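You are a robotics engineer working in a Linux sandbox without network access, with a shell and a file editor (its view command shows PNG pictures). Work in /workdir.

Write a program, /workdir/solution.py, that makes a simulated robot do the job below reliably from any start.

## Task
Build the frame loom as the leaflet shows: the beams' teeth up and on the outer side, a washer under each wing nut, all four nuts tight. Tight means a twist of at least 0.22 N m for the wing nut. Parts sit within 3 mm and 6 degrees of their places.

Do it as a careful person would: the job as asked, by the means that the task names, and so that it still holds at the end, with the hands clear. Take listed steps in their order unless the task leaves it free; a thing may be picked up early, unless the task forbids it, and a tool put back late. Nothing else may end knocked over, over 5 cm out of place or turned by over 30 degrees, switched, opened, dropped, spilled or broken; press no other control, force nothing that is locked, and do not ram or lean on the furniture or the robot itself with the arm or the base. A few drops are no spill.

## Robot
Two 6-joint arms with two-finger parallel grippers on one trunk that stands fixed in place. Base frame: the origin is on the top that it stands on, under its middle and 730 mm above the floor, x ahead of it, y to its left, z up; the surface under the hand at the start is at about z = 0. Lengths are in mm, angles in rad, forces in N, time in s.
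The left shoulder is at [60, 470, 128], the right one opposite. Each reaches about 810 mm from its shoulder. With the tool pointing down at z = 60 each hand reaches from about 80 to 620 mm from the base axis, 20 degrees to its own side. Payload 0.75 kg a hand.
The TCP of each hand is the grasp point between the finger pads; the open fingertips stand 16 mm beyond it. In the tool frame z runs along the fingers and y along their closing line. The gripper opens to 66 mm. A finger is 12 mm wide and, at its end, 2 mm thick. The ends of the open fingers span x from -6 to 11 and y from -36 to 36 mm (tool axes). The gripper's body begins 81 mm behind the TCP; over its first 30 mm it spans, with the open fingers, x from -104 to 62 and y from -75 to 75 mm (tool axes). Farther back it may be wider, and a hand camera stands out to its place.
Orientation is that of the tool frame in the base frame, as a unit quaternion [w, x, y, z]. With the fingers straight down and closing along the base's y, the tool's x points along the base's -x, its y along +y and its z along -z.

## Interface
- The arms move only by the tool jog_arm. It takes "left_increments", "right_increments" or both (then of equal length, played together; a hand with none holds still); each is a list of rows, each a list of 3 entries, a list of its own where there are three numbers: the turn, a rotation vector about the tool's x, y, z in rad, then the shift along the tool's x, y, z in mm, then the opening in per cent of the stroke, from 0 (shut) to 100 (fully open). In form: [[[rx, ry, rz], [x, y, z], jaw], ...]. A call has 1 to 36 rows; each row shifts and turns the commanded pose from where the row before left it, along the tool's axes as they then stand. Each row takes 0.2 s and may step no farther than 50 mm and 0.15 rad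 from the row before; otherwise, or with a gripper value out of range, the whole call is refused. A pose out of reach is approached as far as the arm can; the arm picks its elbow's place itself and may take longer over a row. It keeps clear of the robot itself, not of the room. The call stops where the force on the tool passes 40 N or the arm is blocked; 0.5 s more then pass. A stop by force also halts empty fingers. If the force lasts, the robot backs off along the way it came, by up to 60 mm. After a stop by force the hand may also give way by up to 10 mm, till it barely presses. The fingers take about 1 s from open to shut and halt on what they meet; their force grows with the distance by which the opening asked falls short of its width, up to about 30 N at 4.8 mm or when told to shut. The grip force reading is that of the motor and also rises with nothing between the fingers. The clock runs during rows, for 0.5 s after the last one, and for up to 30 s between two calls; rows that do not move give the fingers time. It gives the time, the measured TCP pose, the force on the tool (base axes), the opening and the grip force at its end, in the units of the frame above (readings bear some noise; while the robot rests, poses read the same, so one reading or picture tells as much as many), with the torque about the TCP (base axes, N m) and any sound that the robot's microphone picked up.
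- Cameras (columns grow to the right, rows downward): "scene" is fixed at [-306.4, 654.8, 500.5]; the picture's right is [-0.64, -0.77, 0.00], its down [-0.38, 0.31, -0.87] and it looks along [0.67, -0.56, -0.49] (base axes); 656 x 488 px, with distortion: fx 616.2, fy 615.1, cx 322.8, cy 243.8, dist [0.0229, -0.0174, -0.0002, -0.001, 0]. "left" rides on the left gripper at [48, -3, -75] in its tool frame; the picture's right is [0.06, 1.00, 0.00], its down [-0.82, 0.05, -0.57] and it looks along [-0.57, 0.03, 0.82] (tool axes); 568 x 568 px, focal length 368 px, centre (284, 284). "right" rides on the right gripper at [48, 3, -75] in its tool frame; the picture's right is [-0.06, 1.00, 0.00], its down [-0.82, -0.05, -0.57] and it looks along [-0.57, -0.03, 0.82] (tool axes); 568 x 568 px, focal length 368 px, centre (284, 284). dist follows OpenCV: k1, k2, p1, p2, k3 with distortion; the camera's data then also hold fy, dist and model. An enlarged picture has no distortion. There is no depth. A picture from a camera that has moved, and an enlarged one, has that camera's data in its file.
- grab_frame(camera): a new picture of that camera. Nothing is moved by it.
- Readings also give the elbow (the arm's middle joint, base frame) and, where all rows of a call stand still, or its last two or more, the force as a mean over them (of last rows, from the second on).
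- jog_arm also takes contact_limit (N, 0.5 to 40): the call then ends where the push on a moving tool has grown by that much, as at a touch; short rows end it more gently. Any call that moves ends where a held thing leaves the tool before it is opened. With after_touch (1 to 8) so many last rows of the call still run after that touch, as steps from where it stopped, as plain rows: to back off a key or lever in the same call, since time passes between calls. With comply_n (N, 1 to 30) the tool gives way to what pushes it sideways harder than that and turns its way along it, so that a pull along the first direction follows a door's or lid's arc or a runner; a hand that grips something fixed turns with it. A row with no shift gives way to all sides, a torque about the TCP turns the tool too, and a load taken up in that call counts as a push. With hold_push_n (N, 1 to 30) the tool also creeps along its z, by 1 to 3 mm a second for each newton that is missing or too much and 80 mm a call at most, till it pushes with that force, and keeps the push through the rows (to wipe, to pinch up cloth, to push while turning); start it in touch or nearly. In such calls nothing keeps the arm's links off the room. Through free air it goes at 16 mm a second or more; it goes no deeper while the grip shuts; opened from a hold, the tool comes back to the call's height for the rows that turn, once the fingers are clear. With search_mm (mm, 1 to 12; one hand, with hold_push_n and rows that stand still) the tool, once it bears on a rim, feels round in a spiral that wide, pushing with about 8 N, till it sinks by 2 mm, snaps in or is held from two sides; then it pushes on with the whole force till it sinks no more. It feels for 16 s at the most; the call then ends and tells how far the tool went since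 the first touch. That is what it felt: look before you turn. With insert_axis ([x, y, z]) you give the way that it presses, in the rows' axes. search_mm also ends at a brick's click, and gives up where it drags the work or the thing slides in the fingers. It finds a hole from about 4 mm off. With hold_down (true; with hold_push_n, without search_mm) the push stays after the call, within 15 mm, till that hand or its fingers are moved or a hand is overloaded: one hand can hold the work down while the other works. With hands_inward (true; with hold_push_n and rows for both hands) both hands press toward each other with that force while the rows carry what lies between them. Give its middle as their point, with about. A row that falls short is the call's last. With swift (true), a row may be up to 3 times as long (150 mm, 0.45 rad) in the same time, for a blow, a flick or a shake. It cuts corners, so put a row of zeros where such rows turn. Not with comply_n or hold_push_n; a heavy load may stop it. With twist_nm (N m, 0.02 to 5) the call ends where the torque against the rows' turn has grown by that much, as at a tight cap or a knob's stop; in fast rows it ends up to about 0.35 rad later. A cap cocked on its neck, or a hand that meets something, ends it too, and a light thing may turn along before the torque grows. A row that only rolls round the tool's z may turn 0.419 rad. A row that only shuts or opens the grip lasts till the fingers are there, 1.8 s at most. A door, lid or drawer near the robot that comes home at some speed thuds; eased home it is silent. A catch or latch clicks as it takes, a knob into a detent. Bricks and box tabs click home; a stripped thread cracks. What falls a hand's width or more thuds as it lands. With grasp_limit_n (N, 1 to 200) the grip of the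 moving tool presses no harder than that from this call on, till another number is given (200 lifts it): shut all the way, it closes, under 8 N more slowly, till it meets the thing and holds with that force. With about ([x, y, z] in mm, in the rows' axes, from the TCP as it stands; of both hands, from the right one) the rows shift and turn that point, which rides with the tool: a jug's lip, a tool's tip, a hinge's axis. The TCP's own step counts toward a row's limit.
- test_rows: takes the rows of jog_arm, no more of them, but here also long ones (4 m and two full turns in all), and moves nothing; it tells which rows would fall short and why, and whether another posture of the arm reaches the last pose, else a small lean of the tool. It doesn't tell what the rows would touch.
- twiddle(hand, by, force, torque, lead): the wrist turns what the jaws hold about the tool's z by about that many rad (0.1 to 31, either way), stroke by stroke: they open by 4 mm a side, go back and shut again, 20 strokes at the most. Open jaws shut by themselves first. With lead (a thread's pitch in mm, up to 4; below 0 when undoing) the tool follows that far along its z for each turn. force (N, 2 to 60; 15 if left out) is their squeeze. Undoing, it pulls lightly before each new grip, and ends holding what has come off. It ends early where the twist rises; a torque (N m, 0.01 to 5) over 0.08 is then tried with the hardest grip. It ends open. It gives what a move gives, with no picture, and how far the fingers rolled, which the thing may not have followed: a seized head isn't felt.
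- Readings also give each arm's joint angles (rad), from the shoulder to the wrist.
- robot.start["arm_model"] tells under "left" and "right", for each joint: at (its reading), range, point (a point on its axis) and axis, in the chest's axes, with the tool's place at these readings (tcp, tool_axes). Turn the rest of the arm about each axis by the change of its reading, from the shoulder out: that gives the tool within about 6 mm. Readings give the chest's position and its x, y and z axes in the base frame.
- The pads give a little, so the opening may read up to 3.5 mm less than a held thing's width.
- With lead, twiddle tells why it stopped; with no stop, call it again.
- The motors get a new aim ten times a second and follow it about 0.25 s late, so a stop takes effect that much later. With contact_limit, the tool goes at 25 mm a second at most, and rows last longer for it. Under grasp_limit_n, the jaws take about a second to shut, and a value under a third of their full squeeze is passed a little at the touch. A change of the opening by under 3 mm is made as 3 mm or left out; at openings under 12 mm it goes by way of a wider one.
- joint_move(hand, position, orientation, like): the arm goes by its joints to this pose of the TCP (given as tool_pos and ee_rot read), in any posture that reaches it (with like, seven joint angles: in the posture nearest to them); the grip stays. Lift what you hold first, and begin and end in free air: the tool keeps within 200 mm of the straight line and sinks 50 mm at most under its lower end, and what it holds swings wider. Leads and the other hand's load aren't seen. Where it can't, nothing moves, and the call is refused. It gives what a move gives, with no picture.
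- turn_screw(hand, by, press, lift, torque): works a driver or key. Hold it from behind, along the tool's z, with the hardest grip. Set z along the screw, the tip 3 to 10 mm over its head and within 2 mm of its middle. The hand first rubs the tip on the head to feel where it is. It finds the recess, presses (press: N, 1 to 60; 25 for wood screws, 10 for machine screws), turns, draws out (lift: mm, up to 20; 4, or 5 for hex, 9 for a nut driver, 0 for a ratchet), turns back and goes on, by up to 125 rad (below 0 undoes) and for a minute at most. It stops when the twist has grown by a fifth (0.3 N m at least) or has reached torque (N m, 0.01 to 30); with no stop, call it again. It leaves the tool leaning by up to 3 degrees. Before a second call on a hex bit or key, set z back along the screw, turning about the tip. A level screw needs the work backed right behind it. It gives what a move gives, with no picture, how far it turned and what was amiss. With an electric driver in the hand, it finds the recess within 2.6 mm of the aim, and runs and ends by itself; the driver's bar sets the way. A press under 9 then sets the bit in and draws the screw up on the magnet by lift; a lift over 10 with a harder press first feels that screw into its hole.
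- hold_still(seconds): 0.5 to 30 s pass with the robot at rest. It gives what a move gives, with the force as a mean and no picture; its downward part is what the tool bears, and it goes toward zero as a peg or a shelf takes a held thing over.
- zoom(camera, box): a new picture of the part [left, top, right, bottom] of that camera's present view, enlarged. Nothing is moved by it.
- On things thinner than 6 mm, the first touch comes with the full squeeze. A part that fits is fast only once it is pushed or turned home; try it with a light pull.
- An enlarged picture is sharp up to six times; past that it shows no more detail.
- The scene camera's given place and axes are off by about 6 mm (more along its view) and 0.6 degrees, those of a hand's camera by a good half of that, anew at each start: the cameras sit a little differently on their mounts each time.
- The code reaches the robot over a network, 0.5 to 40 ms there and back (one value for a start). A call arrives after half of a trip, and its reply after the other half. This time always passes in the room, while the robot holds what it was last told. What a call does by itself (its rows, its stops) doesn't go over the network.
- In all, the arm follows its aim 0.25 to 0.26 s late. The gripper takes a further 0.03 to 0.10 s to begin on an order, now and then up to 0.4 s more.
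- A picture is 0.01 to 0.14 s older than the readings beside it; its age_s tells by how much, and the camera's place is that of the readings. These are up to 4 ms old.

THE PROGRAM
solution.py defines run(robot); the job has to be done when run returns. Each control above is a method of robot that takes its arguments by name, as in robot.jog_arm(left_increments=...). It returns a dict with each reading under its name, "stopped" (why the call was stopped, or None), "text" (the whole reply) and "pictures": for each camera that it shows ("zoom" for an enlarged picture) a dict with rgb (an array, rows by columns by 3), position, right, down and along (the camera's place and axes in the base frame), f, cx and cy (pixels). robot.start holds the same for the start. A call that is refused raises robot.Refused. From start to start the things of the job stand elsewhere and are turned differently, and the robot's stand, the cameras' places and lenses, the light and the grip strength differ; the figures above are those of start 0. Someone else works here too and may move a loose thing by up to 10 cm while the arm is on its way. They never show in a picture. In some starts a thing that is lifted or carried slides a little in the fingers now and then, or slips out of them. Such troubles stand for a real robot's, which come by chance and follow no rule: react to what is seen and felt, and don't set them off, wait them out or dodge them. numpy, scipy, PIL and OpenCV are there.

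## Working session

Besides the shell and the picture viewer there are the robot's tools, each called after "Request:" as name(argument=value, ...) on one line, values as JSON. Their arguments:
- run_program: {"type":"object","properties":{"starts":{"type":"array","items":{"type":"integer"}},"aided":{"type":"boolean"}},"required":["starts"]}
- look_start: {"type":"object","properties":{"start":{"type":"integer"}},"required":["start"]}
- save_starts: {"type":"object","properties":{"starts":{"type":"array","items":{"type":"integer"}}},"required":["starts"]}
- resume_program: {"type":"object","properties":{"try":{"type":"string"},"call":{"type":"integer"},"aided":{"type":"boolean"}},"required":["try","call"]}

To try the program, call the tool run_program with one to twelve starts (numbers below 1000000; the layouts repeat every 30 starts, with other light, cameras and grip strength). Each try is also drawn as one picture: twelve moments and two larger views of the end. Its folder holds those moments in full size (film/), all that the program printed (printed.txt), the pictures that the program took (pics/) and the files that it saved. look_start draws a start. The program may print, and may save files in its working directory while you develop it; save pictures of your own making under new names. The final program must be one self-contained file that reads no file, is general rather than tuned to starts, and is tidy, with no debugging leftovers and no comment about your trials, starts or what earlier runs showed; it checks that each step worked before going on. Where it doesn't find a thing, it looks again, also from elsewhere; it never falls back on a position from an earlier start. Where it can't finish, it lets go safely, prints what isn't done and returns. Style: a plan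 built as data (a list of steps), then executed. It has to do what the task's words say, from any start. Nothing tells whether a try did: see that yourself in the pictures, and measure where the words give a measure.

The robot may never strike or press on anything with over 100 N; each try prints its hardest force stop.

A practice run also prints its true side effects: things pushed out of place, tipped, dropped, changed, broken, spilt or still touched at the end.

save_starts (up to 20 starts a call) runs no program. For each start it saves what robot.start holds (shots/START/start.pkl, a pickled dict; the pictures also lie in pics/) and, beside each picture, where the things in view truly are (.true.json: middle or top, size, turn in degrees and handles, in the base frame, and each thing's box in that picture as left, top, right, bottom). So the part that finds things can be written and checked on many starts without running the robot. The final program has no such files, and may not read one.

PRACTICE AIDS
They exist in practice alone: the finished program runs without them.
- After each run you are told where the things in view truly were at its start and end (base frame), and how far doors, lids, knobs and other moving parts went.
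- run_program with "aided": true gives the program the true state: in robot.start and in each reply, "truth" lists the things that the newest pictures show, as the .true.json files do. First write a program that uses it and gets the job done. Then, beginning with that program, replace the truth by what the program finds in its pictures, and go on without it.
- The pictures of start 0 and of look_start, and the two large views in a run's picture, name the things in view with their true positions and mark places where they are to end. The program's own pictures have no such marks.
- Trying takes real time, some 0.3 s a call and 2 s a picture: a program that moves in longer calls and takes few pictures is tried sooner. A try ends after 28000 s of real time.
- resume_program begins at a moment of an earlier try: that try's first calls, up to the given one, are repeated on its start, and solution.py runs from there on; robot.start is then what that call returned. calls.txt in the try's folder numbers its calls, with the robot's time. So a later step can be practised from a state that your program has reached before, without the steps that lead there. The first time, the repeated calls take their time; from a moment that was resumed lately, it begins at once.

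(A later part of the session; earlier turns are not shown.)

```bash
cd /workdir && cat src/50_bench.py | sed -n 1,320p
```

```text
# ---------------------------------------------------------------- what lies on the bench

FLOOR = (90, -330), (610, 520)
BEARERS = BOARD, FRAME, WARP_BEAM, BLOCK


class Thing:
    """A thing whose pose is kept relative to its parent: the table (None), a hand or the frame."""

    def __init__(self, kind, T):
        self.kind, self.shape, self.parent, self.local = kind, kind.shape, None, T
        self.lost, self.fell, self.propped, self.tried, self.missed_at = False, False, False, Counter(), []

    @property
    def T(self):
        return self.local if self.parent is None else self.parent.T @ self.local

    @property
    def middle(self):
        return apply(self.T, self.shape.middle)

    @property
    def upright(self):
        return self.T[2, 2] > 0.8

    @property
    def known(self):
        return not (self.lost or getattr(self.parent, 'lost', False))

    def attach(self, parent, T):
        self.parent, self.local = parent, T if parent is None else inv(parent.T) @ T

    def bears(self, point):
        """Whether the point lies on one of the thing's ridges."""
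        (x, y, z), (out, half, height) = apply(inv(self.T), point), RIDGES[self.kind]
        return bool(self.upright and abs(abs(x) - out) < 9 and abs(y) < half + 5 and abs(z - height - 1) < 4)

    def footprints(self):
        return [outline_of(apply(self.T, points))
                for points in (self.shape.corners if self.kind is STAND else [self.shape.tips])]


def outline_of(points, rim=0.0):
    """The convex outline of the points on the table, with a rim."""
    around = rim * np.array([rot_z(a)[0, :2] for a in np.arange(8) * np.pi / 4])
    return cv2.convexHull((points[:, None, :2] + around).reshape(-1, 2).astype(np.float32))[:, 0]


def levelled(T):
    return flat(T[0, 3], T[1, 3], yaw_of(T))


def squared(T):
    """The orientation of T, turned the least so that its steepest axis is plumb."""
    steepest = T[:3, np.argmax(abs(T[2, :3]))]
    axis = np.cross(steepest * np.sign(steepest[2]), EZ)
    return rot(unit(axis) * np.arcsin(norm(axis))) @ T[:3, :3]


def turned_like(T, other):
    """T, turned about the vertical to lie as much like the other pose as it can."""
    M = other[:3, :3] @ T[:3, :3].T
    return nudge(T, np.eye(6)[5] * np.arctan2(M[1, 0] - M[0, 1], M[0, 0] + M[1, 1]))


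def faced_up(T):
    """The pose of the same washer, with its axis upward and its y level."""
    axis = T[:3, 2] * np.sign(T[2, 2])
    R = rot_z(np.arctan2(axis[1], axis[0])) @ rot_y(np.arccos(min(1, axis[2])))
    return pose(R, apply(T, WASHER.shape.middle)) @ shift(*-WASHER.shape.middle)


def settled(shape, T):
    return grounded(shape, pose(squared(T), T[:3, 3]))


class Bench:
    """Finds the things and keeps track of them."""

    def __init__(self):
        self.things, self.sights = [Thing(STAND, np.eye(4))], []

    def all(self, kind):
        return [thing for thing in self.things if thing.kind is kind]

    def missing(self, kind):
        return kind.count - sum(not thing.lost for thing in self.all(kind))

    def blockers(self, but):
        return [(thing.shape, thing.T) for thing in self.things if thing is not but and thing.known]

    def floor_plan(self, skip, reserved):
        """A function that tells how far points are from the things, the reserved outlines and the border."""
        corner, free = np.array(FLOOR[0]), np.zeros(np.ptp(FLOOR, axis=0)[::-1] // 2, np.uint8)
        free[1:-1, 1:-1] = 1
        for outline in [o for thing in self.things if thing is not skip for o in thing.footprints()] + list(reserved):
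            cv2.fillConvexPoly(free, ((outline - corner) / 2).round().astype(np.int32), 0)
        distances = 2 * cv2.distanceTransform(free, cv2.DIST_L2, 5)

        def spare(points):
            i = np.clip((points[..., :2] - corner) / 2, 0, np.array(free.shape[::-1]) - 1).round().astype(int)
            return distances[i[..., 1], i[..., 0]]

        return spare

    def clearance(self, shape, T, skip=(), most=15.0):
        """How near the shape at T comes to the things, up to most."""
        centre, skin = apply(T, shape.middle), None
        for thing in self.things:
            if thing in skip or norm(thing.middle - centre) > shape.size + thing.shape.size + most:
                continue
            to_thing = inv(thing.T) @ T
            most = thing.shape.distance(apply(to_thing, shape.skin), most)
            most = shape.distance(apply(inv(to_thing), thing.shape.skin), max(most, 0)) if most > 0 else most
            if most <= 0:
                break
        return most

    def unexplained(self, view, but=None, through=(BOARD,)):
        free = ~view.blocked
        for thing in self.things:
            if thing is not but and thing.known and thing.kind not in through:
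                free &= ~view.cover(thing.shape, thing.T, 4 if thing.shape.size > 150 else 2)
        return free

    def featureless(self, view):
        """The pixels at which no edge and no small part of a known thing is to be seen."""
        edges = np.zeros(view.blocked.shape, np.uint8)
        for shape, T in self.blockers(None):
            at, depth = view.pixels(apply(T, shape.X))
            columns, rows = at[(depth > 15) & (abs(at - view.c) < view.c).all(1)].round().astype(int).T
            edges[rows, columns] = 1
        width = int(6 * view.f / view.T[2, 3]) | 1
        return self.unexplained(view, through=BEARERS) & (cv2.dilate(edges, np.ones((width, width))) == 0)

    def level_at(self, kind, view, pixel):
        """The height at which a thing lies that shows at this pixel."""
        levels = [0.0]
        for thing in self.things:
            if kind.shape.size < 50 and thing.known and thing.upright and thing.kind in BEARERS and thing.kind is not kind:
                for corners in thing.shape.corners:
                    top = apply(thing.T, corners)
                    point = view.ground(pixel, top[:, 2].max() + kind.shape.middle[2])
                    if np.ptp(corners, axis=0)[:2].min() > 19 and cv2.pointPolygonTest(outline_of(top), point[:2], False) > 0:
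                        levels.append(top[:, 2].max())
            if kind is WASHER and thing.known and thing.kind in RIDGES:
                height = RIDGES[thing.kind][2]
                levels += [height] * thing.bears(view.ground(pixel, height + 1))
        return max(levels)

    def can_lie(self, shape, T):
        """Whether a thing at T would be borne by something, and be within nothing."""
        things = [thing for thing in self.things if thing.known]
        sunk = min([lowest(shape, T)] + [thing.shape.distance(apply(inv(thing.T) @ T, shape.skin), 0) for thing in things])
        return sunk > -4.5 and min(lowest(shape, T), self.clearance(shape, T, set(self.things) - set(things), 5)) < 4.5

    def detect(self, view, kind, spread, free, blockers=(), fallen=False):
        """Fits of the kind to the patches of its colour; what has fallen may lie aslant and on top of things."""
        free, fits, rests = free.copy(), [], kind.rests + kind.tumbles * fallen
        for _, point in patches(view, kind, free, 0)[:kind.count + 3]:
            if any(kind.shape.distance(apply(inv(f.T), [point]), 8) < 8 for f in fits):
                continue
            pixel = view.pixels(point)[0]
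            level, reach, tries = self.level_at(kind, view, pixel), kind.shape.size / 10 + 1, []
            heights = {level} | ({0, 18, 36} if kind.shape.size > 30 else set()) if fallen else ()
            for odds, z, loose, mm in [(1, level, spread, reach)] + [(0.8, z, kind.propped, reach + 4) for z in heights]:
                for T in match(view, kind, rests, view.ground(pixel, z + kind.shape.middle[2]), free, z):
                    f = Fit(kind.shape, T, loose(T), [view], mm, blockers)
                    f.propped = odds < 1
                    if not fallen or self.can_lie(kind.shape, f.T):
                        tries.append((odds * f.merit, f))
            for _, f in sorted(tries, key=lambda way: -way[0])[:1]:
                f.shows, f.fill = filling(view, kind, f.T, free)
                TRACE.append((kind.name, f.share, f.shows, f.fill, f.count, apply(f.T, kind.shape.middle), view, f.T, f.firm))
                if f.share > 0.5 and f.firm > 0.35 and f.count > 13 and f.shows > 0.45 and f.fill > 0.55:
                    fits.append(f)
                    free &= ~view.cover(kind.shape, f.T, 2)
        return fits

    def detect_washer(self, view, point):
        """The fit, if there is one, of a washer that lies in any way near the point in an enlarged picture."""
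        shape, pixel, free, tries = WASHER.shape, view.pixels(point)[0], ~view.blocked, []
        for other in self.all(WASHER):
            if other.known and norm(other.middle - point) < 70:
                free &= ~view.cover(shape, Fit(shape, other.T, spread_of(3, 1, 1, 1), [view], 5).T, 0.7)
        level = self.level_at(WASHER, view, pixel)
        leaning = [rot_z(rad(yaw)) @ rot_y(rad(tilt)) for tilt in (25, 50, 70, 90) for yaw in range(0, 360, 20)]
        ways = [(1, [np.eye(3)], z, spread_of(3, 0.03, 0.3, 0.01), 1) for z in {0, level}]
        for odds, attitudes, z, spread, most in ways + [(0.7, leaning, level + 7, WASHER.propped(None), 5)]:
            for T in match_edges(view, shape, [pose(R, view.ground(pixel, z)) for R in attitudes], free)[:most]:
                f = Fit(shape, T, spread, [view], 2, self.blockers(None))
                f.T, f.propped = faced_up(f.T), odds < 1
                TRACE.append(('washer', f.share, f.firm, f.count, f.T, f.propped, self.can_lie(shape, f.T), view, f))
                if f.share > 0.6 and f.firm > 0.5 and f.count > 60 and self.can_lie(shape, f.T) and not self.taken(WASHER, f.T):
                    tries.append((odds * f.merit, f))
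        return [f for _, f in sorted(tries, key=lambda way: -way[0])[:1]]

    def sight_fingers(self, arm, views):
        """In the mean of many pictures the fingers stand out against an even ground."""
        mean = sum(view.rgb.astype(np.float32) for view in views) / len(views)
        view = View(dict(rgb=mean, f=views[0].f, cx=views[0].c[0] + 0.5, cy=views[0].c[1] + 0.5), arm.grey)
        view.q, view.opening = views[0].q, views[0].opening
        arm.place(view).blocked[:] = False
        spread = spread_about(view.tool, view.T[:3, 3], 4, 0.4)
        f = Fit(hand_shape(view.opening, False, 0.5), view.tool, spread, [view], 8)
        TRACE.append(('finger', f.share))
        if f.share > 0.7:
            self.sights.append(Sight(arm, view, None, f.T, spread_of(0.1, 0.15, 0.5, 0.5)))
            calibrate(self.sights)
            arm.calibrated = True

    def sight_marks(self, arm, view, kinds):
        """Calibrates the arm further on those big things of which there is only one."""
        def spread(T):
            return spread_about(T, view.T[:3, 3], 8, 4)

        for kind in kinds:
            arm.place(view)
            known = self.all(kind)
            settled = len({id(sight.q) for sight in self.sights if sight.arm is arm and sight.thing}) > 2
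            fits = [Fit(kind.shape, thing.T, spread(thing.T), [view], 14) for thing in known]
            fits = [f for f in fits if f.share > 0.6 and f.count > 60]
            if not fits and not (known and settled):
                fits = self.detect(view, kind, spread, self.unexplained(view, *known))
            for f in fits[:1]:
                thing = known[0] if known else Thing(kind, levelled(f.T))
                if abs(wrap(yaw_of(f.T) - yaw_of(thing.T))) > np.pi / 2:
                    f.T = f.T @ flat(0, 0, np.pi)
                if norm(gap(f.T, thing.T) / [90, 90, 90, 0.3, 0.3, 0.3]) < 1:
                    floor = spread_about(f.T, view.T[:3, 3], *((0.15, 0.03) if kind is FRAME else (0.4, 0.1)))
                    self.things += [] if known else [thing]
                    self.sights.append(Sight(arm, view, thing, f.T, f.covariance + floor))
                    calibrate(self.sights)
        view.cache.clear()

    def find_leaflet(self, views):
        """The leaflet's foot is a long border between the table and what looks white from everywhere."""
        cells = np.stack(np.meshgrid(np.arange(250, 850, 5.0), np.arange(-450, 600, 5.0), 0), -1)[:, :, 0]
        white, looks = 0, 0.5
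        for view in views:
            at = view.pixels(cells)[0].astype(np.float32)
            free = (~view.blocked).astype(np.float32)
            white = white + cv2.remap(view.likeness(PAPER) * free, at, None, cv2.INTER_LINEAR)
            looks = looks + cv2.remap(free, at, None, cv2.INTER_LINEAR)
            view.cache.clear()
        x, y = np.meshgrid(np.arange(-20, 21) * 5.0, np.arange(-52, 53) * 5.0)
        peaks = []
        for yaw in rad(np.arange(-16, 17, 2)):
            deep, wide = x * np.cos(yaw) + y * np.sin(yaw), abs(y * np.cos(yaw) - x * np.sin(yaw))
            stencil = 2 * ((deep > 0) & (deep < 25) & (wide < 210)) - ((abs(deep) < 25) & (wide < 245))
            score = cv2.matchTemplate((white / looks).astype(np.float32), stencil.astype(np.float32), cv2.TM_CCORR)
            _, best, _, (i, j) = cv2.minMaxLoc(score)
            peaks.append((best / (stencil > 0).sum(), flat(*cells[j + 52, i + 20, :2], yaw)))
        best, T = max(peaks, key=lambda peak: peak[0])
        if best > 0.15:
            foot = apply(T, np.linspace(-210 * EY, 210 * EY, 15))
            views = sorted(views, key=lambda view: (abs(view.pixels(foot)[0] - view.c) > view.c).any(1).sum())[:10]
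            f = Fit(LEAFLET.shape, T, spread_of(15, 1, 0.3, 3), views, 15, self.blockers(None))
            self.things.append(Thing(LEAFLET, f.T if f.share > 0.5 else T))
            for view in views:
                view.cache.clear()

    def taken(self, kind, T):
        """Whether a thing of the kind is known to be about there."""
        return any(thing.known and norm(thing.middle - apply(T, kind.shape.middle)) < 10 for thing in self.all(kind))

    def admit(self, kind, f):
        """Takes the fit for a thing that is missing, unless such a thing was twice not found there."""
        misses = [T for thing in self.all(kind) for T in thing.missed_at if norm(gap(T, f.T)[:3]) < 5]
        if len(misses) >= 2 or not self.missing(kind) or self.taken(kind, f.T):
            return
        if len(self.all(kind)) < kind.count:
            self.things.append(Thing(kind, f.T))
            return
        lost = [thing for thing in self.all(kind) if thing.lost]
        thing = min(lost, key=lambda thing: norm(thing.T[:3, 3] - f.T[:3, 3]))
        note('found', thing, f.T, f.share, f.firm, int(f.count), f.propped, gap(thing.T, f.T)[:3], truth_of(thing, f.T))
        if kind is FRAME:
            f.T = levelled(f.T) @ flat(0, 0, np.pi * (f.T[:3, 0] @ thing.T[:3, 0] < 0))
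        thing.attach(None, f.T)
        thing.lost, thing.fell, thing.propped = False, True, f.propped

    def gather(self, views, through=(BOARD,)):
        """Adds the things that are missing and show in these pictures, also on top of the kinds in through."""
        for kind, view in product(KINDS, views):
            fallen = bool(kind.grips) and kind is not FRAME and any(thing.lost for thing in self.all(kind))
            if self.missing(kind) and not (fallen and kind is WASHER):
                free = self.unexplained(view, through=[other for other in through if other is not kind])
                fits = self.detect(view, kind, kind.spread, free, self.blockers(None), fallen)
                for f in sorted(fits, key=lambda f: -f.firm):
                    self.admit(kind, f)
                view.cache.clear()
        for board in self.all(BOARD):
            if sum(apply(inv(board.T), washer.middle)[0] for washer in self.all(WASHER) if self.perch(washer) is board) > 0:
                board.local = board.local @ flat(0, 0, np.pi)

    def perch(self, thing):
        """The thing on whose ridge this one lies, if it is a washer."""
        if thing.kind is WASHER and thing.parent is None:
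            return next((base for base in self.things if base.kind in RIDGES and base.bears(thing.middle)), None)
        return None

    def doubt(self, view):
        """Marks the loose things as lost that ought to show in this picture and do not."""
        for thing in self.things:
            if thing.kind in KINDS and thing.known and thing.parent is None:
                free = self.unexplained(view, thing)
                shows, fill = filling(view, thing.kind, thing.T, free)
                if shows > 0.5 and fill < 0.65:
                    f = Fit(thing.shape, thing.T, thing.kind.spread(thing.T), [view], 8, self.blockers(thing))
                    thing.lost = f.share < 0.4
                    note('doubt', thing, shows, fill, f.share)


TRACE = __import__("collections").deque(maxlen=0)
```

Request:
run_program(starts=[105,106,107,108,109,110,111,112,113,114,115,116])

```text
start 105: the program ran to its end; ended at 1773 s after 1298 calls; force stops 0; side effects: none; picture: runs/052_start105/film.png
truly, at the start (base frame, mm): loom frame middle [293.0, 152.0, 23.0], turned -84.0 degrees; warp beam middle [337.0, 359.0, 12.0], turned 86.0 degrees; warp beam middle [428.0, 421.0, 12.0], turned -86.0 degrees; washer middle [299.0, -84.0, 17.0], turned 98.0 degrees; washer middle [343.0, -78.0, 17.0], turned 98.0 degrees; washer middle [387.0, -72.0, 17.0], turned 98.0 degrees; washer middle [430.0, -66.0, 17.0], turned 98.0 degrees; heddle block middle [402.0, -230.0, 20.0], turned -152.0 degrees; heddle block middle [131.0, -214.0, 20.0], turned -164.0 degrees; heddle bar middle [406.0, 507.0, 12.0], turned -106.0 degrees; wing nut middle [278.0, -152.0, 7.0], turned -110.0 degrees; wing nut middle [463.0, -128.0, 9.0], turned -86.0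 degrees; wing nut middle [153.0, -147.0, 7.0], turned 83.0 degrees; wing nut middle [401.0, -115.0, 15.0], turned 108.0 degrees; parts board middle [369.0, -107.0, 8.0], turned -82.0 degrees; leaflet middle [577.0, 169.0, 133.0], turned -91.0 degrees
truly, at the end (base frame, mm): loom frame middle [279.0, 165.0, 23.0], turned -82.0 degrees; warp beam middle [260.0, 294.0, 31.0], turned 98.0 degrees; warp beam middle [298.0, 37.0, 31.0], turned -82.0 degrees; washer middle [176.0, 281.0, 37.0], turned -141.0 degrees; washer middle [344.0, 306.0, 37.0], turned 155.0 degrees; washer middle [214.0, 25.0, 37.0], turned -52.0 degrees; washer middle [382.0, 49.0, 37.0], turned 95.0 degrees; heddle block middle [367.0, 153.0, 40.0], turned 98.0 degrees; heddle block middle [198.0, 128.0, 40.0], turned -82.0 degrees; heddle bar middle [283.0, 141.0, 52.0], turned 98.0 degrees; lease stick middle [270.0, 225.0, 25.0], turned 98.0 degrees; wing nut middle [344.0, 306.0, 46.0], turned 159.0 degrees; wing nut middle [382.0, 49.0, 46.0], turned 38.0 degrees; wing nut middle [214.0, 24.0, 46.0], turned 9.0 degrees; wing nut middle [176.0, 281.0, 47.0], turned -50.0 degrees; kit box left lid wing middle [209.0, -496.0, 2.0], turned to 0.0 degrees (shut 90.0, open 0.0)
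truly, parts that move: kit box left lid wing turns from 90 (shut) to 0 (open) degrees: 0 at the start, 0 to 0 on the way, 0 at the end; kit box lid turns from 90 (shut) to 0 (open) degrees: 0 at the start, 0 to 0 on the way, 0 at the end; kit box lid flap turns from 90 (shut) to 0 (open) degrees: 0 at the start, 0 to 0 on the way, 0 at the end; kit box back wall turns from 90 (shut) to 0 (open) degrees: -0 at the start, -0 to -0 on the way, -0 at the end
wing nut 2: the wing nut does not lie as it seemed to
wing nut 4: the wing nut does not lie as it seemed to
wing nut 4: the fingers missed the wing nut on its bolt
The loom is built.

start 106: the program ran to its end; ended at 1637 s after 1220 calls; force stops 0; side effects: none; picture: runs/052_start106/film.png
truly, at the start (base frame, mm): loom frame middle [348.0, 164.0, 23.0], turned -81.0 degrees; warp beam middle [338.0, 369.0, 12.0], turned -89.0 degrees; warp beam middle [377.0, 435.0, 12.0], turned -83.0 degrees; washer middle [314.0, -107.0, 17.0], turned 82.0 degrees; washer middle [358.0, -113.0, 17.0], turned 82.0 degrees; washer middle [402.0, -118.0, 17.0], turned 82.0 degrees; washer middle [445.0, -124.0, 17.0], turned 82.0 degrees; heddle block middle [239.0, -37.0, 20.0], turned -13.0 degrees; heddle block middle [87.0, 57.0, 20.0], turned -19.0 degrees; heddle bar middle [384.0, 542.0, 12.0], turned 111.0 degrees; lease stick middle [135.0, 278.0, 5.0], turned -139.0 degrees; wing nut middle [211.0, -155.0, 7.0], turned 19.0 degrees; wing nut middle [129.0, -120.0, 7.0], turned -27.0 degrees; wing nut middle [315.0, -68.0, 9.0], turned -2.0 degrees; wing nut middle [94.0, -86.0, 7.0], turned 173.0 degrees; parts board middle [376.0, -147.0, 8.0], turned -98.0 degrees
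truly, at the end (base frame, mm): loom frame middle [324.0, 199.0, 23.0], turned -95.0 degrees; warp beam middle [336.0, 328.0, 31.0], turned 85.0 degrees; warp beam middle [312.0, 70.0, 31.0], turned -95.0 degrees; washer middle [397.0, 62.0, 37.0], turned -5.0 degrees; heddle block middle [237.0, 182.0, 40.0], turned 85.0 degrees; heddle block middle [407.0, 166.0, 40.0], turned -95.0 degrees; heddle bar middle [321.0, 174.0, 52.0], turned 85.0 degrees; lease stick middle [330.0, 258.0, 25.0], turned -95.0 degrees; wing nut middle [421.0, 320.0, 47.0], turned -124.0 degrees; wing nut middle [228.0, 77.0, 46.0], turned 39.0 degrees; wing nut middle [397.0, 62.0, 47.0], turned 60.0 degrees; wing nut middle [252.0, 336.0, 46.0], turned -35.0 degrees; kit box left lid wing middle [209.0, -496.0, 2.0], turned to 0.0 degrees (shut 90.0, open 0.0); kit box lid middle [320.0, -499.0, 2.0], turned to 0.0 degrees (shut 90.0, open 0.0); kit box lid flap middle [320.0, -408.0, 2.0], turned to 0.0 degrees (shut 90.0, open 0.0); kit box left back ear middle [199.0, -596.0, 2.0], turned to 0.0 degrees (shut 90.0, open 0.0)
truly, parts that move: kit box lid flap turns from 90 (shut) to 0 (open) degrees: 0 at the start, 0 to 0 on the way, 0 at the end; kit box left lid wing turns from 90 (shut) to 0 (open) degrees: 0 at the start, 0 to 0 on the way, 0 at the end; kit box lid turns from 90 (shut) to 0 (open) degrees: 0 at the start, 0 to 0 on the way, 0 at the end; kit box back wall turns from 90 (shut) to 0 (open) degrees: -0 at the start, -0 to -0 on the way, -0 at the end; kit box left back ear turns from 90 (shut) to 0 (open) degrees: 0 at the start, 0 to 0 on the way, 0 at the end
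wing nut 4: the wing nut does not lie as it seemed to
wing nut 4: the wing nut does not lie as it seemed to
The loom is built.

start 107: the program ran to its end; ended at 1804 s after 1382 calls; force stops 0; side effects: none; picture: runs/052_start107/film.png
truly, at the start (base frame, mm): loom frame middle [393.0, 123.0, 23.0], turned -92.0 degrees; warp beam middle [390.0, 309.0, 12.0], turned -90.0 degrees; warp beam middle [395.0, 361.0, 12.0], turned -88.0 degrees; washer middle [272.0, -139.0, 17.0], turned 115.0 degrees; washer middle [312.0, -121.0, 17.0], turned 115.0 degrees; washer middle [352.0, -102.0, 17.0], turned 115.0 degrees; washer middle [392.0, -84.0, 17.0], turned 115.0 degrees; heddle block middle [176.0, -38.0, 20.0], turned -152.0 degrees; heddle block middle [218.0, 97.0, 20.0], turned 60.0 degrees; heddle bar middle [353.0, 460.0, 12.0], turned 69.0 degrees; lease stick middle [196.0, 296.0, 5.0], turned -138.0 degrees; wing nut middle [152.0, 48.0, 7.0], turned 118.0 degrees; wing nut middle [543.0, -195.0, 7.0], turned 107.0 degrees; wing nut middle [184.0, -236.0, 7.0], turned 168.0 degrees; wing nut middle [429.0, -272.0, 7.0], turned 30.0 degrees; parts board middle [345.0, -141.0, 8.0], turned -65.0 degrees
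truly, at the end (base frame, mm): loom frame middle [353.0, 235.0, 23.0], turned -96.0 degrees; warp beam middle [366.0, 364.0, 31.0], turned 84.0 degrees; warp beam middle [340.0, 106.0, 31.0], turned -96.0 degrees; washer middle [450.0, 355.0, 37.0], turned -32.0 degrees; washer middle [255.0, 114.0, 37.0], turned 144.0 degrees; washer middle [424.0, 97.0, 37.0], turned -67.0 degrees; heddle block middle [435.0, 201.0, 40.0], turned 84.0 degrees; heddle block middle [266.0, 219.0, 40.0], turned -96.0 degrees; heddle bar middle [349.0, 210.0, 52.0], turned 84.0 degrees; lease stick middle [359.0, 294.0, 25.0], turned 84.0 degrees; wing nut middle [281.0, 373.0, 47.0], turned -34.0 degrees; wing nut middle [424.0, 97.0, 46.0], turned 55.0 degrees; wing nut middle [451.0, 356.0, 46.0], turned -135.0 degrees; wing nut middle [255.0, 114.0, 46.0], turned 22.0 degrees; kit box left lid wing middle [259.0, -546.0, 2.0], turned to 0.0 degrees (shut 90.0, open 0.0); kit box lid flap middle [370.0, -458.0, 2.0], turned to 0.0 degrees (shut 90.0, open 0.0)
truly, parts that move: kit box lid flap turns from 90 (shut) to 0 (open) degrees: 0 at the start, 0 to 0 on the way, 0 at the end; kit box left lid wing turns from 90 (shut) to 0 (open) degrees: 0 at the start, 0 to 0 on the way, 0 at the end; kit box lid turns from 90 (shut) to 0 (open) degrees: 0 at the start, 0 to 0 on the way, 0 at the end
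wing nut 3: the wing nut does not lie as it seemed to
wing nut 3: the wing nut is not where it was
wing nut 4: the fingers missed the wing nut on its bolt
The loom is built.

start 108: the program ran to its end; ended at 6664 s after 3869 calls; force stops 0; side effects: none; picture: runs/052_start108/film.png
truly, at the start (base frame, mm): loom frame middle [397.0, 94.0, 23.0], turned -98.0 degrees; warp beam middle [343.0, 337.0, 12.0], turned -97.0 degrees; warp beam middle [490.0, 398.0, 12.0], turned 179.0 degrees; washer middle [277.0, -125.0, 17.0], turned 84.0 degrees; washer middle [321.0, -130.0, 17.0], turned 84.0 degrees; washer middle [365.0, -134.0, 17.0], turned 84.0 degrees; washer middle [409.0, -139.0, 17.0], turned 84.0 degrees; heddle block middle [163.0, -25.0, 20.0], turned -22.0 degrees; heddle block middle [228.0, 25.0, 20.0], turned -176.0 degrees; heddle bar middle [313.0, 472.0, 12.0], turned 75.0 degrees; lease stick middle [205.0, 189.0, 5.0], turned -4.0 degrees; wing nut middle [571.0, -198.0, 7.0], turned -62.0 degrees; wing nut middle [197.0, 93.0, 16.0], turned -140.0 degrees; wing nut middle [447.0, -288.0, 7.0], turned -35.0 degrees; wing nut middle [529.0, -274.0, 7.0], turned -29.0 degrees; parts board middle [340.0, -164.0, 8.0], turned -96.0 degrees
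truly, at the end (base frame, mm): loom frame middle [357.0, 251.0, 23.0], turned -89.0 degrees; warp beam middle [355.0, 381.0, 31.0], turned 91.0 degrees; warp beam middle [360.0, 121.0, 32.0], turned -89.0 degrees; washer middle [445.0, 123.0, 37.0], turned 150.0 degrees; washer middle [275.0, 119.0, 37.0], turned 152.0 degrees; washer middle [271.0, 379.0, 37.0], turned 30.0 degrees; heddle block middle [163.0, -25.0, 20.0], turned -22.0 degrees; heddle block middle [228.0, 25.0, 20.0], turned -176.0 degrees; heddle bar middle [313.0, 472.0, 12.0], turned 75.0 degrees; lease stick middle [205.0, 189.0, 5.0], turned -4.0 degrees; wing nut middle [270.0, 379.0, 47.0], turned -29.0 degrees; wing nut middle [197.0, 93.0, 16.0], turned -140.0 degrees; wing nut middle [440.0, 382.0, 46.0], turned -125.0 degrees; wing nut middle [275.0, 119.0, 47.0], turned -143.0 degrees; kit box left lid wing middle [260.0, -546.0, 2.0], turned to 0.0 degrees (shut 90.0, open 0.0); kit box lid flap middle [370.0, -458.0, 2.0], turned to 0.0 degrees (shut 90.0, open 0.0)
truly, parts that move: kit box lid flap turns from 90 (shut) to 0 (open) degrees: 0 at the start, 0 to 0 on the way, 0 at the end; kit box left lid wing turns from 90 (shut) to 0 (open) degrees: 0 at the start, 0 to 0 on the way, 0 at the end; kit box lid turns from 90 (shut) to 0 (open) degrees: 0 at the start, 0 to 0 on the way, 0 at the end
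wing nut 4: no wing nut can be taken
wing nut 4: no wing nut can be taken
wing nut 4: no wing nut can be taken
wing nut 4: no wing nut can be taken
wing nut 4: no wing nut can be taken
wing nut 4: no wing nut can be taken
wing nut 4: no wing nut can be taken
wing nut 4: no wing nut can be taken
wing nut 4: no wing nut can be taken
wing nut 4: no wing nut can be taken
wing nut 4: no wing nut can be taken
wing nut 4: no wing nut can be taken
wing nut 4: no wing nut can be taken
wing nut 4: no wing nut can be taken
wing nut 4: no wing nut can be taken
wing nut 4: no wing nut can be taken
wing nut 4: no wing nut can be taken
wing nut 4: no wing nut can be taken
wing nut 4: no wing nut can be taken
wing nut 4: no wing nut can be taken
wing nut 4: no wing nut can be taken
wing nut 4: no wing nut can be taken
wing nut 4: no wing nut can be taken
wing nut 4: no wing nut can be taken
wing nut 4: no wing nut can be taken
wing nut 4: no wing nut can be taken
wing nut 4: no wing nut can be taken
wing nut 4: no wing nut can be taken
wing nut 4: no wing nut can be taken
wing nut 4: no wing nut can be taken
Not done: wing nut 4, lease stick, heddle block 1, heddle block 2, heddle bar

start 109: the program ran to its end; ended at 1909 s after 1408 calls; force stops 0; side effects: none; picture: runs/052_start109/film.png
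truly, at the start (base frame, mm): loom frame middle [394.0, 126.0, 23.0], turned -89.0 degrees; warp beam middle [390.0, 309.0, 12.0], turned -90.0 degrees; warp beam middle [198.0, 203.0, 12.0], turned 3.0 degrees; washer middle [318.0, -129.0, 17.0], turned 100.0 degrees; washer middle [362.0, -121.0, 17.0], turned 100.0 degrees; washer middle [405.0, -113.0, 17.0], turned 100.0 degrees; washer middle [448.0, -105.0, 17.0], turned 100.0 degrees; heddle block middle [235.0, -140.0, 20.0], turned 45.0 degrees; heddle bar middle [500.0, 469.0, 12.0], turned 66.0 degrees; lease stick middle [265.0, 400.0, 5.0], turned 75.0 degrees; wing nut middle [226.0, -254.0, 7.0], turned -36.0 degrees; wing nut middle [352.0, -238.0, 7.0], turned 173.0 degrees; wing nut middle [333.0, -84.0, 9.0], turned -107.0 degrees; wing nut middle [196.0, -52.0, 7.0], turned 31.0 degrees; parts board middle [389.0, -149.0, 8.0], turned -80.0 degrees; leaflet middle [624.0, 125.0, 133.0], turned -94.0 degrees
truly, at the end (base frame, mm): loom frame middle [350.0, 228.0, 23.0], turned -94.0 degrees; warp beam middle [360.0, 358.0, 31.0], turned 86.0 degrees; warp beam middle [341.0, 99.0, 31.0], turned -94.0 degrees; washer middle [256.0, 105.0, 37.0], turned -26.0 degrees; washer middle [425.0, 93.0, 37.0], turned -4.0 degrees; heddle block middle [433.0, 197.0, 40.0], turned 86.0 degrees; heddle block middle [263.0, 209.0, 40.0], turned 86.0 degrees; heddle bar middle [348.0, 203.0, 52.0], turned 86.0 degrees; lease stick middle [354.0, 288.0, 25.0], turned -94.0 degrees; wing nut middle [444.0, 352.0, 46.0], turned 54.0 degrees; wing nut middle [425.0, 92.0, 47.0], turned 65.0 degrees; wing nut middle [256.0, 105.0, 47.0], turned 26.0 degrees; wing nut middle [275.0, 364.0, 46.0], turned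 139.0 degrees; kit box left lid wing middle [259.0, -546.0, 2.0], turned to 0.0 degrees (shut 90.0, open 0.0); kit box lid flap middle [370.0, -458.0, 2.0], turned to 0.0 degrees (shut 90.0, open 0.0); kit box lid middle [370.0, -549.0, 2.0], turned to 0.0 degrees (shut 90.0, open 0.0)
truly, parts that move: kit box lid flap turns from 90 (shut) to 0 (open) degrees: 0 at the start, 0 to 0 on the way, 0 at the end; kit box lid turns from 90 (shut) to 0 (open) degrees: 0 at the start, 0 to 0 on the way, 0 at the end; kit box left lid wing turns from 90 (shut) to 0 (open) degrees: 0 at the start, 0 to 0 on the way, 0 at the end
wing nut 1: the wing nut does not lie as it seemed to
wing nut 3: the wing nut does not lie as it seemed to
wing nut 3: the fingers missed the wing nut
wing nut 3: the wing nut does not lie as it seemed to
wing nut 4: the wing nut does not lie as it seemed to
The loom is built.

start 110: the program ran to its end; ended at 1635 s after 1233 calls; force stops 0; side effects: none; picture: runs/052_start110/film.png
truly, at the start (base frame, mm): loom frame middle [416.0, 133.0, 23.0], turned -92.0 degrees; warp beam middle [345.0, 480.0, 12.0], turned 83.0 degrees; warp beam middle [372.0, 367.0, 12.0], turned -88.0 degrees; washer middle [335.0, -72.0, 17.0], turned 81.0 degrees; washer middle [378.0, -80.0, 17.0], turned 81.0 degrees; washer middle [421.0, -87.0, 17.0], turned 81.0 degrees; washer middle [465.0, -94.0, 17.0], turned 81.0 degrees; heddle block middle [110.0, 54.0, 20.0], turned 142.0 degrees; heddle block middle [259.0, 10.0, 20.0], turned -146.0 degrees; heddle bar middle [412.0, 421.0, 12.0], turned -92.0 degrees; lease stick middle [157.0, 272.0, 5.0], turned 99.0 degrees; wing nut middle [192.0, -233.0, 7.0], turned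 -50.0 degrees; wing nut middle [237.0, -108.0, 7.0], turned 24.0 degrees; wing nut middle [197.0, -142.0, 7.0], turned -98.0 degrees; wing nut middle [438.0, -176.0, 15.0], turned -45.0 degrees; parts board middle [394.0, -115.0, 8.0], turned -99.0 degrees
truly, at the end (base frame, mm): loom frame middle [372.0, 244.0, 23.0], turned -93.0 degrees; warp beam middle [365.0, 115.0, 31.0], turned -93.0 degrees; warp beam middle [378.0, 374.0, 31.0], turned 87.0 degrees; washer middle [281.0, 119.0, 37.0], turned -34.0 degrees; washer middle [450.0, 111.0, 37.0], turned -1.0 degrees; heddle block middle [455.0, 215.0, 40.0], turned -93.0 degrees; heddle block middle [285.0, 223.0, 40.0], turned 87.0 degrees; heddle bar middle [369.0, 219.0, 52.0], turned -93.0 degrees; lease stick middle [374.0, 304.0, 25.0], turned -93.0 degrees; wing nut middle [450.0, 110.0, 47.0], turned -120.0 degrees; wing nut middle [293.0, 378.0, 47.0], turned 179.0 degrees; wing nut middle [463.0, 370.0, 47.0], turned -91.0 degrees; wing nut middle [280.0, 119.0, 46.0], turned -156.0 degrees; kit box left lid wing middle [260.0, -546.0, 2.0], turned to 0.0 degrees (shut 90.0, open 0.0); kit box lid flap middle [370.0, -458.0, 2.0], turned to 0.0 degrees (shut 90.0, open 0.0); kit box lid middle [370.0, -549.0, 2.0], turned to 0.0 degrees (shut 90.0, open 0.0)
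truly, parts that move: kit box right lid wing turns from 90 (shut) to 0 (open) degrees: 0 at the start, 0 to 0 on the way, 0 at the end; kit box lid flap turns from 90 (shut) to 0 (open) degrees: 0 at the start, 0 to 0 on the way, 0 at the end; kit box lid turns from 90 (shut) to 0 (open) degrees: 0 at the start, 0 to 0 on the way, 0 at the end; kit box left lid wing turns from 90 (shut) to 0 (open) degrees: 0 at the start, 0 to 0 on the way, 0 at the end
wing nut 4: the fingers missed the wing nut on its bolt
The loom is built.

start 111: the program ran to its end; ended at 1756 s after 1340 calls; force stops 0; side effects: none; picture: runs/052_start111/film.png
truly, at the start (base frame, mm): loom frame middle [395.0, 104.0, 23.0], turned -90.0 degrees; warp beam middle [333.0, 307.0, 12.0], turned -86.0 degrees; warp beam middle [526.0, 362.0, 12.0], turned -91.0 degrees; washer middle [320.0, -108.0, 17.0], turned 78.0 degrees; washer middle [363.0, -117.0, 17.0], turned 78.0 degrees; washer middle [406.0, -126.0, 17.0], turned 78.0 degrees; washer middle [449.0, -135.0, 17.0], turned 78.0 degrees; heddle block middle [377.0, -284.0, 20.0], turned 7.0 degrees; heddle block middle [126.0, -145.0, 20.0], turned -90.0 degrees; heddle bar middle [389.0, 423.0, 12.0], turned -81.0 degrees; lease stick middle [162.0, 56.0, 5.0], turned -61.0 degrees; wing nut middle [254.0, -108.0, 7.0], turned -99.0 degrees; wing nut middle [507.0, -269.0, 7.0], turned -116.0 degrees; wing nut middle [552.0, -155.0, 7.0], turned -115.0 degrees; parts board middle [378.0, -153.0, 8.0], turned -102.0 degrees; leaflet middle [622.0, 95.0, 133.0], turned -88.0 degrees
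truly, at the end (base frame, mm): loom frame middle [316.0, 189.0, 23.0], turned -108.0 degrees; warp beam middle [356.0, 313.0, 31.0], turned 72.0 degrees; warp beam middle [276.0, 66.0, 31.0], turned -108.0 degrees; washer middle [275.0, 339.0, 37.0], turned -177.0 degrees; washer middle [436.0, 287.0, 37.0], turned 95.0 degrees; washer middle [195.0, 92.0, 37.0], turned -44.0 degrees; washer middle [356.0, 40.0, 37.0], turned 70.0 degrees; heddle block middle [389.0, 139.0, 40.0], turned -108.0 degrees; heddle block middle [227.0, 192.0, 40.0], turned 72.0 degrees; heddle bar middle [307.0, 166.0, 52.0], turned -108.0 degrees; lease stick middle [334.0, 246.0, 25.0], turned 72.0 degrees; wing nut middle [437.0, 287.0, 47.0], turned -105.0 degrees; wing nut middle [275.0, 339.0, 47.0], turned 164.0 degrees; wing nut middle [356.0, 40.0, 46.0], turned 44.0 degrees; wing nut middle [195.0, 92.0, 47.0], turned 15.0 degrees; kit box left lid wing middle [259.0, -546.0, 2.0], turned to 0.0 degrees (shut 90.0, open 0.0)
truly, parts that move: kit box lid flap turns from 90 (shut) to 0 (open) degrees: 0 at the start, 0 to 0 on the way, 0 at the end; kit box lid turns from 90 (shut) to 0 (open) degrees: 0 at the start, 0 to 0 on the way, 0 at the end; kit box left lid wing turns from 90 (shut) to 0 (open) degrees: 0 at the start, 0 to 0 on the way, 0 at the end
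wing nut 1: the fingers missed the wing nut on its bolt
wing nut 4: the wing nut is not where it was
The loom is built.

start 112: the program ran to its end; ended at 1768 s after 1288 calls; force stops 0; side effects: none; picture: runs/052_start112/film.png
truly, at the start (base frame, mm): loom frame middle [378.0, 88.0, 23.0], turned -84.0 degrees; warp beam middle [360.0, 301.0, 12.0], turned -92.0 degrees; warp beam middle [371.0, 372.0, 12.0], turned -91.0 degrees; washer middle [344.0, -128.0, 17.0], turned 90.0 degrees; washer middle [388.0, -128.0, 17.0], turned 90.0 degrees; washer middle [432.0, -128.0, 17.0], turned 90.0 degrees; washer middle [476.0, -128.0, 17.0], turned 90.0 degrees; heddle block middle [253.0, -277.0, 20.0], turned -115.0 degrees; heddle bar middle [361.0, 460.0, 12.0], turned -105.0 degrees; wing nut middle [239.0, 72.0, 7.0], turned 90.0 degrees; wing nut middle [454.0, -268.0, 7.0], turned -155.0 degrees; wing nut middle [303.0, -142.0, 7.0], turned -3.0 degrees; wing nut middle [354.0, -222.0, 15.0], turned -122.0 degrees; parts board middle [410.0, -160.0, 8.0], turned -90.0 degrees; leaflet middle [615.0, 117.0, 133.0], turned -90.0 degrees
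truly, at the end (base frame, mm): loom frame middle [296.0, 167.0, 23.0], turned -110.0 degrees; warp beam middle [341.0, 288.0, 31.0], turned 70.0 degrees; warp beam middle [250.0, 45.0, 31.0], turned -111.0 degrees; washer middle [172.0, 74.0, 37.0], turned 128.0 degrees; washer middle [330.0, 16.0, 37.0], turned 40.0 degrees; heddle block middle [207.0, 173.0, 40.0], turned 70.0 degrees; heddle block middle [367.0, 114.0, 40.0], turned -110.0 degrees; heddle bar middle [287.0, 143.0, 52.0], turned -110.0 degrees; lease stick middle [316.0, 223.0, 25.0], turned 70.0 degrees; wing nut middle [262.0, 318.0, 46.0], turned 161.0 degrees; wing nut middle [171.0, 75.0, 47.0], turned -166.0 degrees; wing nut middle [330.0, 15.0, 46.0], turned -141.0 degrees; wing nut middle [421.0, 259.0, 46.0], turned 70.0 degrees; kit box left lid wing middle [260.0, -546.0, 2.0], turned to 0.0 degrees (shut 90.0, open 0.0); kit box lid flap middle [370.0, -458.0, 2.0], turned to 0.0 degrees (shut 90.0, open 0.0); kit box lid middle [370.0, -549.0, 2.0], turned to 0.0 degrees (shut 90.0, open 0.0)
truly, parts that move: kit box lid flap turns from 90 (shut) to 0 (open) degrees: 0 at the start, 0 to 0 on the way, 0 at the end; kit box left lid wing turns from 90 (shut) to 0 (open) degrees: 0 at the start, 0 to 0 on the way, 0 at the end; kit box lid turns from 90 (shut) to 0 (open) degrees: 0 at the start, 0 to 0 on the way, 0 at the end; kit box right lid wing turns from 90 (shut) to 0 (open) degrees: 0 at the start, 0 to 0 on the way, 0 at the end
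first warp beam: the warp beam is not where it was
wing nut 1: the wing nut does not lie as it seemed to
wing nut 1: the wing nut is not where it was
wing nut 3: the wing nut does not lie as it seemed to
The loom is built.

start 113: the program ran to its end; ended at 1691 s after 1221 calls; force stops 0; side effects: none; picture: runs/052_start113/film.png
truly, at the start (base frame, mm): loom frame middle [354.0, 160.0, 23.0], turned -96.0 degrees; warp beam middle [348.0, 359.0, 12.0], turned -90.0 degrees; warp beam middle [493.0, 514.0, 12.0], turned 85.0 degrees; washer middle [285.0, -62.0, 17.0], turned 89.0 degrees; washer middle [329.0, -62.0, 17.0], turned 89.0 degrees; washer middle [373.0, -63.0, 17.0], turned 89.0 degrees; washer middle [417.0, -64.0, 17.0], turned 89.0 degrees; heddle block middle [189.0, -138.0, 20.0], turned 24.0 degrees; heddle block middle [246.0, -196.0, 20.0], turned -16.0 degrees; heddle bar middle [340.0, 439.0, 12.0], turned -101.0 degrees; lease stick middle [123.0, 254.0, 5.0], turned 141.0 degrees; wing nut middle [115.0, 97.0, 7.0], turned 180.0 degrees; wing nut middle [171.0, -39.0, 7.0], turned -60.0 degrees; wing nut middle [366.0, -173.0, 7.0], turned 78.0 degrees; wing nut middle [467.0, -105.0, 7.0], turned 60.0 degrees; parts board middle [351.0, -95.0, 8.0], turned -91.0 degrees
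truly, at the end (base frame, mm): loom frame middle [310.0, 187.0, 23.0], turned -99.0 degrees; warp beam middle [329.0, 316.0, 31.0], turned 82.0 degrees; warp beam middle [292.0, 58.0, 31.0], turned -98.0 degrees; washer middle [246.0, 328.0, 37.0], turned -159.0 degrees; washer middle [413.0, 303.0, 37.0], turned 138.0 degrees; washer middle [207.0, 72.0, 37.0], turned -39.0 degrees; washer middle [375.0, 46.0, 37.0], turned -111.0 degrees; heddle block middle [223.0, 175.0, 40.0], turned -98.0 degrees; heddle block middle [391.0, 150.0, 40.0], turned 82.0 degrees; heddle bar middle [306.0, 162.0, 52.0], turned -98.0 degrees; lease stick middle [320.0, 246.0, 25.0], turned 81.0 degrees; wing nut middle [246.0, 328.0, 47.0], turned 142.0 degrees; wing nut middle [414.0, 303.0, 46.0], turned 52.0 degrees; wing nut middle [375.0, 46.0, 46.0], turned -164.0 degrees; wing nut middle [207.0, 71.0, 47.0], turned -157.0 degrees; kit box left lid wing middle [209.0, -496.0, 2.0], turned to 0.0 degrees (shut 90.0, open 0.0)
truly, parts that move: kit box lid turns from 90 (shut) to 0 (open) degrees: 0 at the start, 0 to 0 on the way, 0 at the end; kit box left lid wing turns from 90 (shut) to 0 (open) degrees: 0 at the start, 0 to 0 on the way, 0 at the end; kit box lid flap turns from 90 (shut) to 0 (open) degrees: 0 at the start, 0 to 0 on the way, 0 at the end; kit box back wall turns from 90 (shut) to 0 (open) degrees: -0 at the start, -0 to -0 on the way, -0 at the end
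wing nut 3: the wing nut does not lie as it seemed to
wing nut 4: the wing nut is not where it was
wing nut 4: the wing nut does not lie as it seemed to
The loom is built.

start 114: the program ran to its end; ended at 1809 s after 1342 calls; force stops 0; side effects: none; picture: runs/052_start114/film.png
truly, at the start (base frame, mm): loom frame middle [402.0, 106.0, 23.0], turned -86.0 degrees; warp beam middle [393.0, 320.0, 12.0], turned -90.0 degrees; warp beam middle [440.0, 374.0, 12.0], turned -94.0 degrees; washer middle [370.0, -122.0, 17.0], turned 87.0 degrees; washer middle [414.0, -125.0, 17.0], turned 87.0 degrees; washer middle [458.0, -127.0, 17.0], turned 87.0 degrees; washer middle [501.0, -129.0, 17.0], turned 87.0 degrees; heddle block middle [276.0, -264.0, 20.0], turned -52.0 degrees; heddle block middle [122.0, -116.0, 20.0], turned 84.0 degrees; heddle bar middle [406.0, 447.0, 12.0], turned -80.0 degrees; lease stick middle [184.0, 60.0, 5.0], turned -170.0 degrees; wing nut middle [381.0, -79.0, 7.0], turned -155.0 degrees; wing nut middle [202.0, -103.0, 7.0], turned 112.0 degrees; wing nut middle [243.0, -125.0, 7.0], turned -95.0 degrees; wing nut middle [263.0, 16.0, 7.0], turned -78.0 degrees; parts board middle [434.0, -158.0, 8.0], turned -93.0 degrees
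truly, at the end (base frame, mm): loom frame middle [338.0, 191.0, 23.0], turned -103.0 degrees; warp beam middle [366.0, 318.0, 31.0], turned 77.0 degrees; warp beam middle [310.0, 65.0, 31.0], turned -103.0 degrees; washer middle [284.0, 337.0, 37.0], turned 20.0 degrees; washer middle [227.0, 83.0, 37.0], turned 137.0 degrees; washer middle [392.0, 46.0, 37.0], turned -79.0 degrees; heddle block middle [416.0, 148.0, 40.0], turned 78.0 degrees; heddle block middle [249.0, 185.0, 40.0], turned -103.0 degrees; heddle bar middle [331.0, 167.0, 52.0], turned -102.0 degrees; lease stick middle [351.0, 249.0, 25.0], turned -103.0 degrees; wing nut middle [393.0, 46.0, 46.0], turned -137.0 degrees; wing nut middle [449.0, 299.0, 46.0], turned -104.0 degrees; wing nut middle [227.0, 83.0, 47.0], turned -159.0 degrees; wing nut middle [283.0, 336.0, 46.0], turned 133.0 degrees; kit box left lid wing middle [260.0, -546.0, 2.0], turned to 0.0 degrees (shut 90.0, open 0.0); kit box lid flap middle [370.0, -458.0, 2.0], turned to 0.0 degrees (shut 90.0, open 0.0)
truly, parts that move: kit box lid flap turns from 90 (shut) to 0 (open) degrees: 0 at the start, 0 to 0 on the way, 0 at the end; kit box right lid wing turns from 90 (shut) to 0 (open) degrees: 0 at the start, 0 to 0 on the way, 0 at the end; kit box lid turns from 90 (shut) to 0 (open) degrees: 0 at the start, 0 to 0 on the way, 0 at the end; kit box left lid wing turns from 90 (shut) to 0 (open) degrees: 0 at the start, 0 to 0 on the way, 0 at the end
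wing nut 2: the wing nut does not lie as it seemed to
wing nut 4: stopped in row 1 (right hand): the held thing left the tool; the commanded pose is now the measured one
The loom is built.

start 115: the program ran to its end; ended at 1860 s after 1438 calls; force stops 0; side effects: none; picture: runs/052_start115/film.png
truly, at the start (base frame, mm): loom frame middle [406.0, 71.0, 23.0], turned -90.0 degrees; warp beam middle [357.0, 291.0, 12.0], turned -91.0 degrees; warp beam middle [474.0, 362.0, 12.0], turned -95.0 degrees; washer middle [300.0, -141.0, 17.0], turned 89.0 degrees; washer middle [344.0, -141.0, 17.0], turned 89.0 degrees; washer middle [388.0, -142.0, 17.0], turned 89.0 degrees; washer middle [432.0, -142.0, 17.0], turned 89.0 degrees; heddle block middle [261.0, 118.0, 20.0], turned -64.0 degrees; heddle block middle [103.0, -120.0, 20.0], turned -68.0 degrees; heddle bar middle [347.0, 433.0, 12.0], turned -83.0 degrees; lease stick middle [166.0, 110.0, 5.0], turned 166.0 degrees; wing nut middle [282.0, -250.0, 7.0], turned 151.0 degrees; wing nut middle [522.0, -197.0, 7.0], turned 94.0 degrees; wing nut middle [237.0, 48.0, 7.0], turned -163.0 degrees; wing nut middle [397.0, -215.0, 15.0], turned 94.0 degrees; parts board middle [366.0, -173.0, 8.0], turned -91.0 degrees
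truly, at the end (base frame, mm): loom frame middle [313.0, 194.0, 23.0], turned -101.0 degrees; warp beam middle [338.0, 322.0, 31.0], turned 79.0 degrees; warp beam middle [289.0, 67.0, 31.0], turned -101.0 degrees; washer middle [421.0, 305.0, 37.0], turned -41.0 degrees; washer middle [255.0, 338.0, 37.0], turned 18.0 degrees; heddle block middle [225.0, 186.0, 40.0], turned -101.0 degrees; heddle block middle [392.0, 153.0, 40.0], turned 79.0 degrees; heddle bar middle [308.0, 170.0, 52.0], turned -101.0 degrees; lease stick middle [325.0, 253.0, 25.0], turned -101.0 degrees; wing nut middle [255.0, 338.0, 47.0], turned 169.0 degrees; wing nut middle [371.0, 50.0, 46.0], turned 45.0 degrees; wing nut middle [422.0, 305.0, 46.0], turned 80.0 degrees; wing nut middle [205.0, 83.0, 47.0], turned -159.0 degrees; kit box left lid wing middle [260.0, -546.0, 2.0], turned to 0.0 degrees (shut 90.0, open 0.0); kit box lid flap middle [370.0, -458.0, 2.0], turned to 0.0 degrees (shut 90.0, open 0.0); kit box lid middle [370.0, -549.0, 2.0], turned to 0.0 degrees (shut 90.0, open 0.0)
truly, parts that move: kit box left lid wing turns from 90 (shut) to 0 (open) degrees: 0 at the start, 0 to 0 on the way, 0 at the end; kit box lid flap turns from 90 (shut) to 0 (open) degrees: 0 at the start, 0 to 0 on the way, 0 at the end; kit box lid turns from 90 (shut) to 0 (open) degrees: 0 at the start, 0 to 0 on the way, 0 at the end
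wing nut 1: the fingers missed the wing nut
wing nut 1: the wing nut does not lie as it seemed to
wing nut 1: there is no room to take the wing nut
wing nut 1: there is no room to take the wing nut
wing nut 1: stopped in row 2 (right hand): the held thing left the tool; the commanded pose is now the measured one
wing nut 4: stopped in row 2 (right hand): the held thing left the tool; the commanded pose is now the measured one
heddle bar: the heddle bar is not where it was
The loom is built.

start 116: the program ran to its end; ended at 1568 s after 1144 calls; force stops 0; side effects: none; picture: runs/052_start116/film.png
truly, at the start (base frame, mm): loom frame middle [401.0, 131.0, 23.0], turned -87.0 degrees; warp beam middle [352.0, 366.0, 12.0], turned 86.0 degrees; warp beam middle [408.0, 424.0, 12.0], turned -88.0 degrees; washer middle [339.0, -78.0, 17.0], turned 88.0 degrees; washer middle [383.0, -80.0, 17.0], turned 88.0 degrees; washer middle [427.0, -82.0, 17.0], turned 88.0 degrees; washer middle [471.0, -84.0, 17.0], turned 88.0 degrees; heddle block middle [211.0, -124.0, 20.0], turned 132.0 degrees; heddle block middle [131.0, 65.0, 20.0], turned -13.0 degrees; heddle bar middle [442.0, 538.0, 12.0], turned 89.0 degrees; lease stick middle [183.0, 331.0, 5.0], turned 157.0 degrees; wing nut middle [215.0, 157.0, 7.0], turned 138.0 degrees; wing nut middle [441.0, -141.0, 15.0], turned 171.0 degrees; wing nut middle [245.0, -49.0, 7.0], turned 21.0 degrees; parts board middle [404.0, -113.0, 8.0], turned -92.0 degrees; leaflet middle [634.0, 110.0, 133.0], turned -89.0 degrees
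truly, at the end (base frame, mm): loom frame middle [359.0, 233.0, 23.0], turned -89.0 degrees; warp beam middle [356.0, 363.0, 31.0], turned 91.0 degrees; warp beam middle [361.0, 103.0, 31.0], turned -89.0 degrees; washer middle [271.0, 362.0, 37.0], turned 31.0 degrees; washer middle [445.0, 105.0, 37.0], turned -3.0 degrees; heddle block middle [444.0, 209.0, 40.0], turned -89.0 degrees; heddle block middle [274.0, 206.0, 40.0], turned -89.0 degrees; heddle bar middle [359.0, 208.0, 52.0], turned 91.0 degrees; lease stick middle [357.0, 293.0, 25.0], turned -89.0 degrees; wing nut middle [272.0, 362.0, 47.0], turned 153.0 degrees; wing nut middle [276.0, 102.0, 47.0], turned 35.0 degrees; wing nut middle [446.0, 104.0, 46.0], turned -119.0 degrees; wing nut middle [442.0, 364.0, 47.0], turned -116.0 degrees; kit box left lid wing middle [259.0, -496.0, 2.0], turned to 0.0 degrees (shut 90.0, open 0.0); kit box lid middle [370.0, -499.0, 2.0], turned to 0.0 degrees (shut 90.0, open 0.0); kit box lid flap middle [370.0, -408.0, 2.0], turned to 0.0 degrees (shut 90.0, open 0.0)
truly, parts that move: kit box lid flap turns from 90 (shut) to 0 (open) degrees: 0 at the start, 0 to 0 on the way, 0 at the end; kit box lid turns from 90 (shut) to 0 (open) degrees: 0 at the start, 0 to 0 on the way, 0 at the end; kit box left lid wing turns from 90 (shut) to 0 (open) degrees: 0 at the start, 0 to 0 on the way, 0 at the end; kit box back wall turns from 90 (shut) to 0 (open) degrees: -0 at the start, -0 to -0 on the way, -0 at the end
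wing nut 4: the wing nut does not lie as it seemed to
The loom is built.
```

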